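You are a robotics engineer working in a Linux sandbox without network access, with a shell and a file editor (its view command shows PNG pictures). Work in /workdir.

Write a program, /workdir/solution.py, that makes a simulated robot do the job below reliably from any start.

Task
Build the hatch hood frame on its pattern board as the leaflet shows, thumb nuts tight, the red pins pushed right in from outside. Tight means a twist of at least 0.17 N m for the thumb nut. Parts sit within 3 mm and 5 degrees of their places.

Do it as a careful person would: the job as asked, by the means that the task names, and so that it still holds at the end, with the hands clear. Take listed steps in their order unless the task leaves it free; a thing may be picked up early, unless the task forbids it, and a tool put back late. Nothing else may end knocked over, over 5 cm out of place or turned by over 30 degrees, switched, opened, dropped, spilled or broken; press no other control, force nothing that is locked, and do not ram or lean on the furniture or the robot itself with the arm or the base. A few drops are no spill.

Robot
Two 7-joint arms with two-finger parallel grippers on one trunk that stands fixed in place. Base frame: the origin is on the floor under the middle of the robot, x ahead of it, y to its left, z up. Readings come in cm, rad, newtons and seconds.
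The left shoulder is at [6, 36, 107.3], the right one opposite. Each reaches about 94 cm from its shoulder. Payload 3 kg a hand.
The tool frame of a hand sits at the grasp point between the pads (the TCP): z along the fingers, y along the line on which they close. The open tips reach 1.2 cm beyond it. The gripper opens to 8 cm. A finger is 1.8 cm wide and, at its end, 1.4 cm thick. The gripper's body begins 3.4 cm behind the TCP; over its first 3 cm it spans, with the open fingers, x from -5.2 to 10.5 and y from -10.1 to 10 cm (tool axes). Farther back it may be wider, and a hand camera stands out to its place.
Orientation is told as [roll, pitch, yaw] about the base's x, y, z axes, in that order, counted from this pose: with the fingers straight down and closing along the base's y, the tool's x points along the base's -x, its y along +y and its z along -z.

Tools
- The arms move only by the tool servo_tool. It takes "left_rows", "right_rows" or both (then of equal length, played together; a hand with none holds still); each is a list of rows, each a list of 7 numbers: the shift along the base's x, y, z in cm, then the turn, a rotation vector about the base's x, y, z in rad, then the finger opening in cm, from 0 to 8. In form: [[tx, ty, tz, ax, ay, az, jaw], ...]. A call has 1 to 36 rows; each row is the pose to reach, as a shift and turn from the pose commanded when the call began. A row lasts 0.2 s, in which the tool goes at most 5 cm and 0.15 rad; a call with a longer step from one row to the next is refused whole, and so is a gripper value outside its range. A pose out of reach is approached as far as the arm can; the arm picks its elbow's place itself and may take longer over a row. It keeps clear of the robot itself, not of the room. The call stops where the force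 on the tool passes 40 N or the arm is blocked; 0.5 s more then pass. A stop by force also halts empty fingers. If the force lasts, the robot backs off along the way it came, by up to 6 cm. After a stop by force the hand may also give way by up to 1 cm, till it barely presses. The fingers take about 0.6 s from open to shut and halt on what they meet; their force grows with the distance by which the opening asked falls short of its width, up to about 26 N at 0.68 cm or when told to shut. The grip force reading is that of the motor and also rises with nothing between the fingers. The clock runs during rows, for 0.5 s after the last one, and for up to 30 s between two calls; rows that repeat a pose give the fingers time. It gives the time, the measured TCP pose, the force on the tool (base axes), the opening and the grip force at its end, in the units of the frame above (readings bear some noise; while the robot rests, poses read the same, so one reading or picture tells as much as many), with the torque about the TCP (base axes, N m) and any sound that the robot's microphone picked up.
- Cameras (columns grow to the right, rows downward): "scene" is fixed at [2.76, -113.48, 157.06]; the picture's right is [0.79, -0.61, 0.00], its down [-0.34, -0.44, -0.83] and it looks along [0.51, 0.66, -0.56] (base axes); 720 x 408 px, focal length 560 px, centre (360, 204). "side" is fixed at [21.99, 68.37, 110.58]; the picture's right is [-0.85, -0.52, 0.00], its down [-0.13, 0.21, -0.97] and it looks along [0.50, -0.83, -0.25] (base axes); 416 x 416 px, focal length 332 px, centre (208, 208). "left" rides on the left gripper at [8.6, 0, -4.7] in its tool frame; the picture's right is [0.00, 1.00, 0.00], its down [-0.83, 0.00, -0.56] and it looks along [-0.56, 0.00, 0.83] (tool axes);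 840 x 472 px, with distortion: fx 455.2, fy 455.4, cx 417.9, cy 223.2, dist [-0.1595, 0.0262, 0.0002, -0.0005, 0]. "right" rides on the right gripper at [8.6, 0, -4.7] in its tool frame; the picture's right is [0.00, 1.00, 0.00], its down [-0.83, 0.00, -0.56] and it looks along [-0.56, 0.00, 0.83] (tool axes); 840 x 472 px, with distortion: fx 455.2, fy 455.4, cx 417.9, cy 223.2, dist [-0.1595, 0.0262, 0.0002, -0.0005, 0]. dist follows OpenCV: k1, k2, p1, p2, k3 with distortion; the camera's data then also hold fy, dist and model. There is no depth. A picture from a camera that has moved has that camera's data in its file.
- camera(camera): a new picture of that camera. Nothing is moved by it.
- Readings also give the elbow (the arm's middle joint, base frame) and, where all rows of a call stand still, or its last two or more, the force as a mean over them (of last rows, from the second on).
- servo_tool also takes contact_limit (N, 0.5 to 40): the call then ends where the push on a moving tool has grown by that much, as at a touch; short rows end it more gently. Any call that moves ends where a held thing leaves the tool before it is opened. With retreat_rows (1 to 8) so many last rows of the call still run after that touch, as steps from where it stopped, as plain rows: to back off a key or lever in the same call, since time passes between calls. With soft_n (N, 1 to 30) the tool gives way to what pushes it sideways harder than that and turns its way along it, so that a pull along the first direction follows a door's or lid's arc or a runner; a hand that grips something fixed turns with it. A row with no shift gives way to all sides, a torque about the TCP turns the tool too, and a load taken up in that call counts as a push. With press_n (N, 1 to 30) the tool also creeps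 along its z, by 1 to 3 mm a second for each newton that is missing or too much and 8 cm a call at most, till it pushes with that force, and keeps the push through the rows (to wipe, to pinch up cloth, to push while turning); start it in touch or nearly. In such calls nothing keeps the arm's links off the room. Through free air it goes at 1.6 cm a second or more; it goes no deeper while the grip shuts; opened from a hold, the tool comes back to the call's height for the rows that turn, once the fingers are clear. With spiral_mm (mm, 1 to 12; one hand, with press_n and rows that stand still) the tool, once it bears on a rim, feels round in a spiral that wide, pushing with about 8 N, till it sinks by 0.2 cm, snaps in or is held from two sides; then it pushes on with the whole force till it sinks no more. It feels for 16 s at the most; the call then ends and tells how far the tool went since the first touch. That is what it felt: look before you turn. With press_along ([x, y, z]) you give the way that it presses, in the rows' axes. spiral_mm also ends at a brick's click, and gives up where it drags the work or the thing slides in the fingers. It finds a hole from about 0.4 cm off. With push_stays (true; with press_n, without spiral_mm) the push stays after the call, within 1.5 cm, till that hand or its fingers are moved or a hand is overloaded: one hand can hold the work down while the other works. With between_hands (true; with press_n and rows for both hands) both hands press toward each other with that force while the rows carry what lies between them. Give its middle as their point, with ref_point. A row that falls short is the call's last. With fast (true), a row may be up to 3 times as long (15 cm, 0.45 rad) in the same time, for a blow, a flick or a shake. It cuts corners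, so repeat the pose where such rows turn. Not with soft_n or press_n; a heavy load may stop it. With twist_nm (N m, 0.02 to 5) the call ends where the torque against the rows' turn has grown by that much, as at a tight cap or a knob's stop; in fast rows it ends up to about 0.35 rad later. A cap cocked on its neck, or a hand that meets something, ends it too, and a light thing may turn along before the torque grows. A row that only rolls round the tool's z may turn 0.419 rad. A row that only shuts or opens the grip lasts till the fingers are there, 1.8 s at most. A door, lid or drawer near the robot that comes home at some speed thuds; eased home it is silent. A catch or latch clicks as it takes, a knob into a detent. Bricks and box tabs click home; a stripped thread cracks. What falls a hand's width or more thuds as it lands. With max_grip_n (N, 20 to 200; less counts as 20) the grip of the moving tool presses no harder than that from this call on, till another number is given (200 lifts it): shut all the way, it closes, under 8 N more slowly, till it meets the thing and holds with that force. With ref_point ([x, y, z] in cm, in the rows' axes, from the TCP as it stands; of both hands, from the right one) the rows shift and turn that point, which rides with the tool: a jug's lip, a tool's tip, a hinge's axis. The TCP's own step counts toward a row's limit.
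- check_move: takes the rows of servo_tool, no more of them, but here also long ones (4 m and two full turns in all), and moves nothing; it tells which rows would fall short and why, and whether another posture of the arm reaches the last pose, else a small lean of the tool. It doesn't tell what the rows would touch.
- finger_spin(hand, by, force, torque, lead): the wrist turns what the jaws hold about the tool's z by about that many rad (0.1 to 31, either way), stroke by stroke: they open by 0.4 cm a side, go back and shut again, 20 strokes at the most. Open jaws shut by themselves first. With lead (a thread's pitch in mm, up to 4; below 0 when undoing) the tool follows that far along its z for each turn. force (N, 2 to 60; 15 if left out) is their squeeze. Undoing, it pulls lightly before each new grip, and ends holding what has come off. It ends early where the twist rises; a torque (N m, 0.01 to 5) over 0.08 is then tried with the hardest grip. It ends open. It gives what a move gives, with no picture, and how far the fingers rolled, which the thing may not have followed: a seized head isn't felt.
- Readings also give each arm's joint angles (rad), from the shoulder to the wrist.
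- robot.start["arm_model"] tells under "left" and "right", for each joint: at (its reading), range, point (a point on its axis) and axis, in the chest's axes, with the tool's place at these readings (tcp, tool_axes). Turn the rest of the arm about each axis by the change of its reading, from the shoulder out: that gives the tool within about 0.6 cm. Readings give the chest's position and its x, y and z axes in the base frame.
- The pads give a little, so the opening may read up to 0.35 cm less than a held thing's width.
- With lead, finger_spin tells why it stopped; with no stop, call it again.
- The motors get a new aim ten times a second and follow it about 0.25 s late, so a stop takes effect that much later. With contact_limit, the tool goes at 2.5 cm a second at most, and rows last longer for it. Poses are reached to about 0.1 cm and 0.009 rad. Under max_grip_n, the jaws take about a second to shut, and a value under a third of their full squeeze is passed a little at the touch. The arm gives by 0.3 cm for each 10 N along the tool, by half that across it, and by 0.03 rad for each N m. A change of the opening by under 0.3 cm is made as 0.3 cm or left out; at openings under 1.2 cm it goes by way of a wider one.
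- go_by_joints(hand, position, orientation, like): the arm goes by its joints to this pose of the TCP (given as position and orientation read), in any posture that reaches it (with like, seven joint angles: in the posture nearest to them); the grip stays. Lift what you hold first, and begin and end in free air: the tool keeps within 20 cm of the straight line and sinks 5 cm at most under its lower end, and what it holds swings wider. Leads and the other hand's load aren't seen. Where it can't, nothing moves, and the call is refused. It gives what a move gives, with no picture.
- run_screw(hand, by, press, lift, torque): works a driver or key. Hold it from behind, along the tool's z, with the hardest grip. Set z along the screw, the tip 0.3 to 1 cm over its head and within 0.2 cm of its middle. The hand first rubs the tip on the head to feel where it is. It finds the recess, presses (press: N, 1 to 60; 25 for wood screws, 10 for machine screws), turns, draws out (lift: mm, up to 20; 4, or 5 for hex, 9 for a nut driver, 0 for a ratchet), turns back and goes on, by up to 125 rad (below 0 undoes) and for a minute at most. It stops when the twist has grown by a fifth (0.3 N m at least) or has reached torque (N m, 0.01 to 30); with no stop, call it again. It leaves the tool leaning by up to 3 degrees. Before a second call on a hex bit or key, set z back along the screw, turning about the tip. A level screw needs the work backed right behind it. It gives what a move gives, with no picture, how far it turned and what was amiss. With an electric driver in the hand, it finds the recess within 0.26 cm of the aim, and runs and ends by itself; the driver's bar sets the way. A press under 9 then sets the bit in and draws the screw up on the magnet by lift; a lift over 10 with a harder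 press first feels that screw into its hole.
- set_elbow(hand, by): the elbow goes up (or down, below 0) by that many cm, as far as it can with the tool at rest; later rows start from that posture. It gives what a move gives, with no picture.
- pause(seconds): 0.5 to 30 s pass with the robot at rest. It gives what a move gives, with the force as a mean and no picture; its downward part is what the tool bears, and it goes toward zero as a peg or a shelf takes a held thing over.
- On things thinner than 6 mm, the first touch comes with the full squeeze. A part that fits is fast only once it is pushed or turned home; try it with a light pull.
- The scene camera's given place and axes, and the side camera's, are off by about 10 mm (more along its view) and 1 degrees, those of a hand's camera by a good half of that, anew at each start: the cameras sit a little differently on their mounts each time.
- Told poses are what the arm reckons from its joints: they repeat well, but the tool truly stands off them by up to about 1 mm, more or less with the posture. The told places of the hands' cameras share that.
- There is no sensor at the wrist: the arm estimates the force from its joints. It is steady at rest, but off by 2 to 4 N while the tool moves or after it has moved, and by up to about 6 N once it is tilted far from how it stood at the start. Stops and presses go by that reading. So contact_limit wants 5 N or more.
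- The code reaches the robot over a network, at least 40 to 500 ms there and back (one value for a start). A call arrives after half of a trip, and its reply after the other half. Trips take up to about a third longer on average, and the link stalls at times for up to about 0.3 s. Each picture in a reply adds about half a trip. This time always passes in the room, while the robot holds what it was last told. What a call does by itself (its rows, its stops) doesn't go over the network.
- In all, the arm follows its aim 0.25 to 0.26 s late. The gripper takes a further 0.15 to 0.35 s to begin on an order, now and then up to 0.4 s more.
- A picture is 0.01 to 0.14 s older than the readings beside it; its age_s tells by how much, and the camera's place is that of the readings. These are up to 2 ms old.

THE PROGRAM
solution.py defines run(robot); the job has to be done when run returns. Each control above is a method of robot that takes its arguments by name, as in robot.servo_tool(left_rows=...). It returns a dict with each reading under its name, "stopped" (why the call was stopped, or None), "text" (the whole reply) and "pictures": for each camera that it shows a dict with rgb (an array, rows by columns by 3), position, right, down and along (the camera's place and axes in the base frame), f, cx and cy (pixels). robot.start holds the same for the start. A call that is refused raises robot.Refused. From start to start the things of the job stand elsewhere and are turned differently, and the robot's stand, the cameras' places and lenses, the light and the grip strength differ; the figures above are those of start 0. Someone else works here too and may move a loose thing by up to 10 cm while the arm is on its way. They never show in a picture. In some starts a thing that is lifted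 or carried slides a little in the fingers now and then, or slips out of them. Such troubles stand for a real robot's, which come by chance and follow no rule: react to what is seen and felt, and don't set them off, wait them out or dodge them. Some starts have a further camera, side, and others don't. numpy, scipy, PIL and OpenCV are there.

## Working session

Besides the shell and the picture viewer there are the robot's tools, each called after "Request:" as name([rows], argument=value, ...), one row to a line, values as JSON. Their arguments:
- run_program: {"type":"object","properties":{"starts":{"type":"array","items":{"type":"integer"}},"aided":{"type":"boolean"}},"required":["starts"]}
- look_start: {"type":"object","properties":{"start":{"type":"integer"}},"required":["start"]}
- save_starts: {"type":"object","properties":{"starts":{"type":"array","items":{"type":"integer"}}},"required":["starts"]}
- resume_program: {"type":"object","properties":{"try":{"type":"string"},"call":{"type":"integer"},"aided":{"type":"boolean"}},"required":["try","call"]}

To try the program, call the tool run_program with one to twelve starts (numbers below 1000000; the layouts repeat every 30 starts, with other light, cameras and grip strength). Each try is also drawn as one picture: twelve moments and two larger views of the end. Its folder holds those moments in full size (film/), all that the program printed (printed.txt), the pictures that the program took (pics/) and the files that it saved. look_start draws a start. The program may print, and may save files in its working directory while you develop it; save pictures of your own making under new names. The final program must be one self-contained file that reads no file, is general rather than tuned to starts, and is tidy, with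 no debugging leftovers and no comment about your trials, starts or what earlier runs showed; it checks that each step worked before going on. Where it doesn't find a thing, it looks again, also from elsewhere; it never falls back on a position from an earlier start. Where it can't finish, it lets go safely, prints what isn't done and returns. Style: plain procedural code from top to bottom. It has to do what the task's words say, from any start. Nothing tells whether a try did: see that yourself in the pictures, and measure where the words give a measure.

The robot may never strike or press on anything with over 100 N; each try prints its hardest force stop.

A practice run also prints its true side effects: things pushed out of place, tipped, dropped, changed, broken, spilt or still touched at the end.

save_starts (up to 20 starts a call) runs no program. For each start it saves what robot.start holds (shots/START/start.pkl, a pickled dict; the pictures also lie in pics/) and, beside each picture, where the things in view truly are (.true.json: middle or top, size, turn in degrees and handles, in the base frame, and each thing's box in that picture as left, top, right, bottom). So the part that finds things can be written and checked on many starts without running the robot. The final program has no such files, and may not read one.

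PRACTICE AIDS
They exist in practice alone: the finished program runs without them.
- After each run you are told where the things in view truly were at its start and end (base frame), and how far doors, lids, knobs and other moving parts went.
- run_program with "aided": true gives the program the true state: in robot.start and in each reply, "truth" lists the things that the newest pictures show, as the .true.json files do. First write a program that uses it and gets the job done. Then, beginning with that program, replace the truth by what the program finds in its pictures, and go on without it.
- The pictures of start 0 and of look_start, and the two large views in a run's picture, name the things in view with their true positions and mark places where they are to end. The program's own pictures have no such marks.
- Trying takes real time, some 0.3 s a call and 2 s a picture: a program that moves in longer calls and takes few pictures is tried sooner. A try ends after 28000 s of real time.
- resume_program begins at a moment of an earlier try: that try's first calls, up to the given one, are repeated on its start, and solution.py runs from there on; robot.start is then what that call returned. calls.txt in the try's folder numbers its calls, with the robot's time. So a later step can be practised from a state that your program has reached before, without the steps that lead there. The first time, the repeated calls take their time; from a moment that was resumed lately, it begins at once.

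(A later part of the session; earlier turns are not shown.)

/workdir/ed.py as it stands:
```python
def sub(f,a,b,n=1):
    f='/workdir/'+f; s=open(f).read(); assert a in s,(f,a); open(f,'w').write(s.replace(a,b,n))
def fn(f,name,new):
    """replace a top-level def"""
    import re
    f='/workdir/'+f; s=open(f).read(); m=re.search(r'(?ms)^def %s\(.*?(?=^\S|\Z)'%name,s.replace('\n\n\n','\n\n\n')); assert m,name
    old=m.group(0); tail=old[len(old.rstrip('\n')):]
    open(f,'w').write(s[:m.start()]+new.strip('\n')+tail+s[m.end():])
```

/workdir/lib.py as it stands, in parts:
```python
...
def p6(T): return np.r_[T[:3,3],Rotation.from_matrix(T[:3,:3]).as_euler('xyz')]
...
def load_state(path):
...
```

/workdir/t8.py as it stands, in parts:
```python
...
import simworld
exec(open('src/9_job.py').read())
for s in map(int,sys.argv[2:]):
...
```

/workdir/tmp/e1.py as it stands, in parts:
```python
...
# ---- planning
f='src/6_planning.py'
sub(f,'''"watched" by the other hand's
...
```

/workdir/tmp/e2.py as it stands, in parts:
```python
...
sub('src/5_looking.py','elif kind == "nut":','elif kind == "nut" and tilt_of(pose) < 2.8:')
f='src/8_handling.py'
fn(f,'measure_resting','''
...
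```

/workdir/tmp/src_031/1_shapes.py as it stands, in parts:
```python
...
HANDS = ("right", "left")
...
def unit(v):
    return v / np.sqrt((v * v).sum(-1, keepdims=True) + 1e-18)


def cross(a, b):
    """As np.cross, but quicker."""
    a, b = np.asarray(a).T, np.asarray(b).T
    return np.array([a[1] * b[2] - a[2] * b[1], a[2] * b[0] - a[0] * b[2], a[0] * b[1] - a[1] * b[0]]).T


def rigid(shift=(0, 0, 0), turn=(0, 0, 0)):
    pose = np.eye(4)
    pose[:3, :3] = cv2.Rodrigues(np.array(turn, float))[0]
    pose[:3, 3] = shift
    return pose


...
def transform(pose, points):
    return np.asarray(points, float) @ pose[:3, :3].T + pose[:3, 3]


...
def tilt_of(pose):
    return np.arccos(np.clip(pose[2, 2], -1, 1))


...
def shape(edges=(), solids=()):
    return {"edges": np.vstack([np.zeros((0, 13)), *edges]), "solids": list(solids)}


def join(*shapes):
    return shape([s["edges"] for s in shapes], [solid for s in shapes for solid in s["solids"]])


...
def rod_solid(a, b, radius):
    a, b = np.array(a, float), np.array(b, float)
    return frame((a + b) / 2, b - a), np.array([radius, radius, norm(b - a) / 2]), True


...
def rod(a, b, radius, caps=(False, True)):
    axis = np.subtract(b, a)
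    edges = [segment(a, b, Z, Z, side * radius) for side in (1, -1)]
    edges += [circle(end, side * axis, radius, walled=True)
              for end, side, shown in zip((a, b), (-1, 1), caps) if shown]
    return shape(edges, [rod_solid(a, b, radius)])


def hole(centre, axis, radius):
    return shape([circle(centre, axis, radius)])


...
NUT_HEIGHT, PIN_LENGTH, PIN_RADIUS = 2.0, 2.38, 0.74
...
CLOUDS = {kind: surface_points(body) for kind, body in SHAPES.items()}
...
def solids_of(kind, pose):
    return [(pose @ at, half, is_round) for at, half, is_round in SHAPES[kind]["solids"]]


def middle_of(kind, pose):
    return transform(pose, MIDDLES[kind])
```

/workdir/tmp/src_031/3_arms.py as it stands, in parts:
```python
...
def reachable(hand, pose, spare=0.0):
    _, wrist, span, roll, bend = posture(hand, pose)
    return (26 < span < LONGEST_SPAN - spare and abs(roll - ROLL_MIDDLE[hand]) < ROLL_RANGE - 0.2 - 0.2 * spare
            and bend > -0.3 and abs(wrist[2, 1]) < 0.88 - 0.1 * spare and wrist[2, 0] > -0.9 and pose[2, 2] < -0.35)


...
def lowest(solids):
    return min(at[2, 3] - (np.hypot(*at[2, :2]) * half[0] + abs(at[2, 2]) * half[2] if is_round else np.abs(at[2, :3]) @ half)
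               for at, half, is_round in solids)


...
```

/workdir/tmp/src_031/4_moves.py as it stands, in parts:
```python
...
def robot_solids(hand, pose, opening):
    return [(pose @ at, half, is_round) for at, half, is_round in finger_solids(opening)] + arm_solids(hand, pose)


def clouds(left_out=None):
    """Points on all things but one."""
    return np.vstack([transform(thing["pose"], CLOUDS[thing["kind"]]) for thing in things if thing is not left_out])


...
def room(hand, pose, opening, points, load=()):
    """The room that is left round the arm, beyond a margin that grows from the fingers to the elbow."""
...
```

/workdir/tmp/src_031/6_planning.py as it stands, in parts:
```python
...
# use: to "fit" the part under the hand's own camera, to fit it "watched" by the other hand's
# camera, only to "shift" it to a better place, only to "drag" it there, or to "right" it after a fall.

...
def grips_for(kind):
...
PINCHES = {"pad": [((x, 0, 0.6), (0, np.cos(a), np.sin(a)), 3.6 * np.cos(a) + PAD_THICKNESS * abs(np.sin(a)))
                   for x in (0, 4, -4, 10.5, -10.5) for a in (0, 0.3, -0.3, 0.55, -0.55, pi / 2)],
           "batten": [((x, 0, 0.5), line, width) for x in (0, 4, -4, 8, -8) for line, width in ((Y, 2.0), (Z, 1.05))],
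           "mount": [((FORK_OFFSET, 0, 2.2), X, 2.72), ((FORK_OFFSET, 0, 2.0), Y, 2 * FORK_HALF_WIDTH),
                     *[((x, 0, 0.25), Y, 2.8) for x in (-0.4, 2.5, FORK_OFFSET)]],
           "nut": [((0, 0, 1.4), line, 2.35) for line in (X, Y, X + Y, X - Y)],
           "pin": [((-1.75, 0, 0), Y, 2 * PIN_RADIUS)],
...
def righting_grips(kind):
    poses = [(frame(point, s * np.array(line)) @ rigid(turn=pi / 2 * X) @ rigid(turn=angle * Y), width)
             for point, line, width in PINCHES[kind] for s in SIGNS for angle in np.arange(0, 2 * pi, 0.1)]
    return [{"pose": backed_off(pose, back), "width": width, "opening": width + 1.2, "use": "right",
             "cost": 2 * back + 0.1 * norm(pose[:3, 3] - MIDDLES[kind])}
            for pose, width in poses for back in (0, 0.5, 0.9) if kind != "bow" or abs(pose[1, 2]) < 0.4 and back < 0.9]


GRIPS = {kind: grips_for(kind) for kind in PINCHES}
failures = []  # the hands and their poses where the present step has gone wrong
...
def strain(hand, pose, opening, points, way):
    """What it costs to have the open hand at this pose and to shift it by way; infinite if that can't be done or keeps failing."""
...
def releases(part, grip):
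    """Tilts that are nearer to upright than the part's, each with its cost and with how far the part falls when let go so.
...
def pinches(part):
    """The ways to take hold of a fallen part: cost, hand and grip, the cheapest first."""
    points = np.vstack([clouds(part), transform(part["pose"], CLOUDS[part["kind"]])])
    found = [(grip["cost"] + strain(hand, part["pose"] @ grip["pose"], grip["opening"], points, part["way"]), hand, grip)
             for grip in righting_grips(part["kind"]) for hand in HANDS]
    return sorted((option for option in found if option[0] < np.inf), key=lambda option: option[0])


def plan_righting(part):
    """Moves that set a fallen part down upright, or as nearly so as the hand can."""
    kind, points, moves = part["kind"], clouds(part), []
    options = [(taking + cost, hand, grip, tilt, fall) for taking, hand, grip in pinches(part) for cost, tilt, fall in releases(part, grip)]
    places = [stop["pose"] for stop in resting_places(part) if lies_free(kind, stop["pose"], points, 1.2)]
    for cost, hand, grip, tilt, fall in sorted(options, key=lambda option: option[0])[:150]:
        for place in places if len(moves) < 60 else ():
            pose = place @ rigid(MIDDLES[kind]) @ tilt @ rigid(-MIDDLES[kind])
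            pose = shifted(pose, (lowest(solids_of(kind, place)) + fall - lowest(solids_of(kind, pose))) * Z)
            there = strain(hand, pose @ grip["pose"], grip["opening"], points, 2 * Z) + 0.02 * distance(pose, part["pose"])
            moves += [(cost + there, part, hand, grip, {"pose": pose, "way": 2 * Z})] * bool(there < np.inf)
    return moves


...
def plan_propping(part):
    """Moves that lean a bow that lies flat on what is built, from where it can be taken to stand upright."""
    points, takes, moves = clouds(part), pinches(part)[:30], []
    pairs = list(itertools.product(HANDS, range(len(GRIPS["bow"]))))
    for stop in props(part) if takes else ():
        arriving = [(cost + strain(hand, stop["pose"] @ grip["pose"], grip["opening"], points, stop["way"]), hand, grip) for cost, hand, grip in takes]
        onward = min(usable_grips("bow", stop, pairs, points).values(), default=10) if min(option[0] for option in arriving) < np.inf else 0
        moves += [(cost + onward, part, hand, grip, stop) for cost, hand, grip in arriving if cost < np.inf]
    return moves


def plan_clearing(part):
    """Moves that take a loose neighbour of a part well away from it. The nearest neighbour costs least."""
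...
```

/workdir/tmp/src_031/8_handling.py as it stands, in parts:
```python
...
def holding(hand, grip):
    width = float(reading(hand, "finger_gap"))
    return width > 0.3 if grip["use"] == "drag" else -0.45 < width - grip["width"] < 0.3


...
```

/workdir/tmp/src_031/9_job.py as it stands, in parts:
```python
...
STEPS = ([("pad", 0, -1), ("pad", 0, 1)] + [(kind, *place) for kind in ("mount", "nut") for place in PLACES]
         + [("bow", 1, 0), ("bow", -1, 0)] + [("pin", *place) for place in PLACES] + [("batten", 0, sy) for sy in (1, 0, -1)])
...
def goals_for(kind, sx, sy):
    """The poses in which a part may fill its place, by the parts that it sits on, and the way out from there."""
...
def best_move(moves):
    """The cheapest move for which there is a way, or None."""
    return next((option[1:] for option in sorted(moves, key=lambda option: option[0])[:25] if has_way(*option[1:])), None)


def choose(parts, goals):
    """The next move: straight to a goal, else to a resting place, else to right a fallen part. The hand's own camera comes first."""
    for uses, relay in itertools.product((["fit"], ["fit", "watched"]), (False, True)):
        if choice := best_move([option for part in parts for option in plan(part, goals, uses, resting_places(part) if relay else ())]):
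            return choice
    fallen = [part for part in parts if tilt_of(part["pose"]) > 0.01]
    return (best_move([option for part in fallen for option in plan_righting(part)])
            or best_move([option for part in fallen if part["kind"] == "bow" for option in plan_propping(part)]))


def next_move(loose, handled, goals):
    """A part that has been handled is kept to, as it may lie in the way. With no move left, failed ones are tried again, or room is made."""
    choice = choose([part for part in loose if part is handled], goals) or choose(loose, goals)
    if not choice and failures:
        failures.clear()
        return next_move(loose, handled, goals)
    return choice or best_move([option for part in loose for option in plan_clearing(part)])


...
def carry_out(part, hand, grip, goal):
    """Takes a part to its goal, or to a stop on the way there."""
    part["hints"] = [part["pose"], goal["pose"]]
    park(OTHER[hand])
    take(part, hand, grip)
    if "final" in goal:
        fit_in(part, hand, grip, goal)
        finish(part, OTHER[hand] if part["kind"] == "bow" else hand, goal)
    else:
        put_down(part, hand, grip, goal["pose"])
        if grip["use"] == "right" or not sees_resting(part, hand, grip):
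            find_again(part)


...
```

```bash
cd /workdir; export OMP_NUM_THREADS=1 OPENBLAS_NUM_THREADS=1; python - <<'EOF'
from ed import *
fn('src/1_shapes.py','nut_shape','''
def nut_shape():
    collar, bore = 0.65, NUT_HEIGHT - 0.1
    knob = rod((0, 0, collar), (0, 0, NUT_HEIGHT), 1.17, caps=(True, True))
    return join(shape([knob["edges"]], [rod_solid((0, 0, collar), (0, 0, bore), 1.17)]),
                rod((0, 0, 0), (0, 0, collar), 0.755, caps=(True, False)),
                hole((0, 0, NUT_HEIGHT), Z, 0.42), hole((0, 0, bore), Z, 0.32), hole((0, 0, 0), -Z, 0.34))
''')
EOF
cat > t61.py <<'EOF'
from lib import *
import time,lib
load_state('034_start40/crash'); part=[t for t in things if t['kind']=='nut' and not t['built']][0]; kind='nut'
print(p6(part['pose']),middle_of(kind,part['pose']),part['pose'][:3,:3])
points = np.vstack([clouds(part), transform(part["pose"], CLOUDS[kind])])
R=[]
for g in righting_grips(kind):
    p=part['pose']@g['pose']
    if p[2,2]<-0.4 and reachable('right',p):
        R.append((room('right',p,g['opening'],points),room('right',p,g['opening'],clouds(part)),room('right',p,g['opening'],transform(part["pose"], CLOUDS[kind])),p[:3,2].round(2),p[:3,1].round(2),p[:3,3].round(2)))
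for r in sorted(R,key=lambda r:-r[0])[:8]: print(r)
t=time.time(); P=pinches(part); print(len(P),time.time()-t)
for c,h,g in P[:5]: print(c,h,(part['pose']@g['pose'])[:3,2],len(list(releases(part,g))))
print(len(plan_righting(part)))
EOF
python t61.py
```

```text
[ 69.054 -23.784  78.026   3.142   1.57   -0.596] [ 68.243 -23.235  78.025] [[ 0.001 -0.561 -0.828]
 [-0.    -0.828  0.561]
 [-1.     0.    -0.001]]
(np.float64(-0.3304146236173939), np.float64(-0.3304146236173939), np.float64(0.5549999999999933), array([-0.68,  0.46, -0.58]), array([ 0.56,  0.83, -0.  ]), array([ 68.5 , -23.41,  78.54]))
(np.float64(-0.36730821635371574), np.float64(-0.36730821635371574), np.float64(0.5549999999999924), array([-0.63,  0.42, -0.65]), array([ 0.56,  0.83, -0.  ]), array([ 68.46, -23.38,  78.61]))
(np.float64(-0.3740908356249099), np.float64(-0.3740908356249099), np.float64(0.5549999999999962), array([-0.57,  0.39, -0.73]), array([ 0.56,  0.83, -0.  ]), array([ 68.41, -23.35,  78.68]))
(np.float64(-0.3866277488962702), np.float64(-0.3866277488962702), np.float64(0.5549999999999933), array([-0.51,  0.34, -0.79]), array([ 0.56,  0.83, -0.  ]), array([ 68.35, -23.31,  78.74]))
(np.float64(-0.38929287002997354), np.float64(-0.38929287002997354), np.float64(0.5549999999999968), array([-0.49,  0.34, -0.8 ]), array([-0.56, -0.83, -0.  ]), array([ 68.34, -23.3 ,  78.75]))
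(np.float64(-0.4047936914745484), np.float64(-0.4047936914745484), np.float64(0.5549999999999957), array([-0.44,  0.3 , -0.85]), array([ 0.56,  0.83, -0.  ]), array([ 68.29, -23.27,  78.79]))
(np.float64(-0.40838899850844584), np.float64(-0.40838899850844584), np.float64(0.5549999999999973), array([-0.43,  0.29, -0.86]), array([-0.56, -0.83, -0.  ]), array([ 68.28, -23.26,  78.8 ]))
(np.float64(-0.42840715526636625), np.float64(-0.42840715526636625), np.float64(0.554999999999997), array([-0.37,  0.25, -0.9 ]), array([ 0.56,  0.83, -0.  ]), array([ 68.22, -23.22,  78.83]))
0 1.8677394390106201
0
```

```bash
cd /workdir; export OMP_NUM_THREADS=1 OPENBLAS_NUM_THREADS=1; python - <<'EOF'
from ed import *
f='src/6_planning.py'
sub(f,'''only to "shift" it to a better place, only to "drag" it there, or to "right" it after a fall.''','''only to "shift" it to a better place, only to "drag" it there, to "right" it after a fall,
# or to "pluck" it from a spot where no proper grip gets at it.''')
sub(f,'''GRIPS = {kind: grips_for(kind) for kind in PINCHES}''','''def plucking_grips(kind):
    """Pinches that are narrow, and at random a little off-centre and askew."""
    random, found = np.random.default_rng(len(failures)), []
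    for proper in random.choice(righting_grips(kind), 8000):
        aside, askew = random.uniform(-0.7, 0.7), random.normal(0, 0.25, 3)
        pose = proper["pose"] @ rigid(aside * X, askew)
        x, y, z = transform(inv(pose), CLOUDS[kind]).T
        span = y[(np.abs(x) < 1.1) & (z < 1.3) & (np.abs(y) < 4)]
        found.append({"pose": pose @ rigid((span.min() + span.max()) / 2 * Y), "width": np.ptp(span), "opening": np.ptp(span) + 0.5,
                      "use": "pluck", "cost": proper["cost"] + abs(aside) + 3 * norm(askew[::2])})
    return found


GRIPS = {kind: grips_for(kind) for kind in PINCHES}''')
sub(f,'''"nut": [((0, 0, 1.4), line, 2.35) for line in (X, Y, X + Y, X - Y)],''','''"nut": [((0, 0, 1.4), line, 2.35) for line in (X, Y, X + Y, X - Y)] + [((0, 0, 1.0), Z, NUT_HEIGHT)],''')
fn(f,'releases','''
def release(kind, grip, up):
    """The tilt that has this axis of a part upward, and how far the part falls if the grip lets it go so."""
    tilt = rigid(turn=unit(cross(up, Z)) * np.arccos(min(up[2], 1)))
    solids = robot_solids("right", tilt @ grip["pose"], grip["opening"])
    return tilt, max(0.0, lowest(solids_of(kind, tilt)) - min(lowest(solids[:6]) - 0.1, lowest(solids[6:-4]) - 0.45))


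def releases(part, grip):
    """Releases that leave a part nearer to upright, each with its cost. A plucked part is let go as it lay.

    An overturned pad comes round in stages: onto its pegs and an edge, onto that edge, and onto its bottom.
    """
    kind, up, lying = part["kind"], part["pose"][2, :3], tilt_of(part["pose"])
    line, gain = X if kind in ("pad", "batten") else grip["pose"][:3, 1], 0.4 if kind == "pad" else 0.6
    wanted = np.clip(lying - gain, 0.01, pi if kind == "pad" and lying > 2.9 else 1.7)
    ups = [Z] + [transform(rigid(turn=angle * axis), up) for axis in (unit(cross(up, Z)), line, -line)
                 for angle in np.arange(gain + 0.05, 2.0, 0.1) if kind != "bow"]
    for new_up in [up] if grip["use"] == "pluck" else [one for one in ups if one[2] > np.cos(wanted)]:
        if new_up @ grip["pose"][:3, 2] < -0.35:
            tilt, fall = release(kind, grip, new_up)
            if fall <= {"bow": 0, "pad": 4.5}.get(kind, 2.5):
                yield 4 * tilt_of(tilt) + (6 if kind == "pad" else 2) * fall, tilt, fall
''')
fn(f,'pinches','''
def pinches(part, grips):
    """The ways to take hold of a fallen part: cost, hand and grip, the cheapest first."""
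    points = np.vstack([clouds(part), transform(part["pose"], CLOUDS[part["kind"]])])
    found = [(grip["cost"] + strain(hand, part["pose"] @ grip["pose"], grip["opening"], points, part["way"]), hand, grip)
             for grip in grips(part["kind"]) for hand in HANDS]
    return sorted((option for option in found if option[0] < np.inf), key=lambda option: option[0])
''')
sub(f,'''def plan_righting(part):
    """Moves that set a fallen part down upright, or as nearly so as the hand can."""''','''def plan_righting(part, grips):
    """Moves that set a fallen part down in the open: upright, or as nearly so as the grip can."""''')
sub(f,'in pinches(part) for cost','in pinches(part, grips) for cost')
sub(f,'pinches(part)[:30]','pinches(part, righting_grips)[:30]')
f='src/9_job.py'
sub(f,'plan_righting(part)]','plan_righting(part, righting_grips)]')
sub(f,'''    return choice or best_move([option for part in loose for option in plan_clearing(part)])''','''    return (choice or best_move([option for part in loose for option in plan_clearing(part)])
            or best_move([option for part in loose for option in plan_righting(part, plucking_grips)]))''')
sub(f,'''if grip["use"] == "right" or not''','''if grip["use"] in ("right", "pluck") or not''')
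sub('src/8_handling.py','''width > 0.3 if grip["use"] == "drag" else''','''width > 0.3 if grip["use"] in ("drag", "pluck") else''')
EOF
cat > t61.py <<'EOF'
from lib import *
import time,lib
def show(part):
    kind=part['kind']; n=sum(t['built'] for t in things)-1
    t=time.time(); ch=next_move([part],part,[{**g,'final':1} for g in goals_for(*STEPS[n])])
    if ch:
        pt,h,g,goal=ch; print(pt['kind'],h,g['use'],'cost %.2f'%g['cost'],p6(g['pose']),'width %.2f'%g['width'],'take-z',(pt['pose']@g['pose'])[:3,2].round(2),'to',p6(goal['pose']),'%.0fs'%(time.time()-t))
    else: print('no plan','%.0fs'%(time.time()-t))
if __name__=='__main__':
  for st,kind in (('034_start40/crash','nut'),('034_start39/crash','pin')):
    load_state(st); part=[t for t in things if t['kind']==kind and not t['built']][0]; show(part)
EOF
python t61.py
```

```text
nut right pluck cost 1.96 [-0.445 -0.054  1.029  0.677 -1.243  2.497] width 2.54 take-z [-0.24  0.09 -0.97] to [ 73.806 -12.037  76.373  -3.142   1.57   -1.571] 17s
pin left pluck cost 2.85 [-1.641 -0.159  0.93  -2.992 -0.05  -0.137] width 1.61 take-z [ 0.1  -0.12 -0.99] to [78.25  11.207 74.765  0.     0.    -1.959] 10s
```

```bash
cd /workdir; ls; ls src exp tmp | head -120; wc -l src/*
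```

```text
ba0.py
build.py
calls.py
devkit.py
devlib.py
ed.py
exp
fit0.py
lib.py
mont.py
pics
runs
shots
show.py
simworld.py
solution.py
src
start0
t1.py
t10.py
t11.py
t12.py
t13.py
t14.py
t15.py
t16.py
t17.py
t18.py
t19.py
t2.py
t20.py
t21.py
t22.py
t23.py
t24.py
t25.py
t26.py
t27.py
t28.py
t29.py
t3.py
t30.py
t31.py
t32.py
t33.py
t34.py
t35.py
t36.py
t37.py
t38.py
t39.py
t4.py
t40.py
t41.py
t42.py
t43.py
t44.py
t45.py
t46.py
t47.py
t48.py
t49.py
t5.py
t50.py
t51.py
t52.py
t53.py
t54.py
t55.py
t56.py
t57.py
t58.py
t59.py
t6.py
t60.py
t61.py
t7.py
t8.py
t9.py
tmp
truth.py
tune.py
vis0.py
exp:
bowtest.py
c_bow.py
c_prop.py
chaos.py
common.py
e1.py
e2.py
e3.py
e4.py
e5.py
e6.py
e7.py
e8.py
e9.py
full.py
go.py
one.py
r.py
rec.py
to12.py

src:
1_shapes.py
2_vision.py
3_arms.py
4_moves.py
5_looking.py
6_planning.py
7_survey.py
8_handling.py
9_job.py

tmp:
X0.pkl
X1.pkl
a.jpg
a.png
a.txt
b.jpg
b.txt
cal_030_start27.pkl
cal_030_start28.pkl
cal_030_start29.pkl
cal_030_start30.pkl
cal_030_start31.pkl
cal_030_start32.pkl
cal_030_start33.pkl
cal_030_start34.pkl
cal_030_start35.pkl
cal_030_start36.pkl
cal_030_start37.pkl
cal_030_start38.pkl
e1.py
e2.py
e3.py
m.png
m1.png
m2.png
nuts.pkl
p.out
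r1.txt
r2.txt
src_016
src_017
src_019
src_020
src_028
src_030
src_031
t8.txt
   294 src/1_shapes.py
   285 src/2_vision.py
   105 src/3_arms.py
   194 src/4_moves.py
   289 src/5_looking.py
   302 src/6_planning.py
   176 src/7_survey.py
   313 src/8_handling.py
   241 src/9_job.py
  2199 total
```

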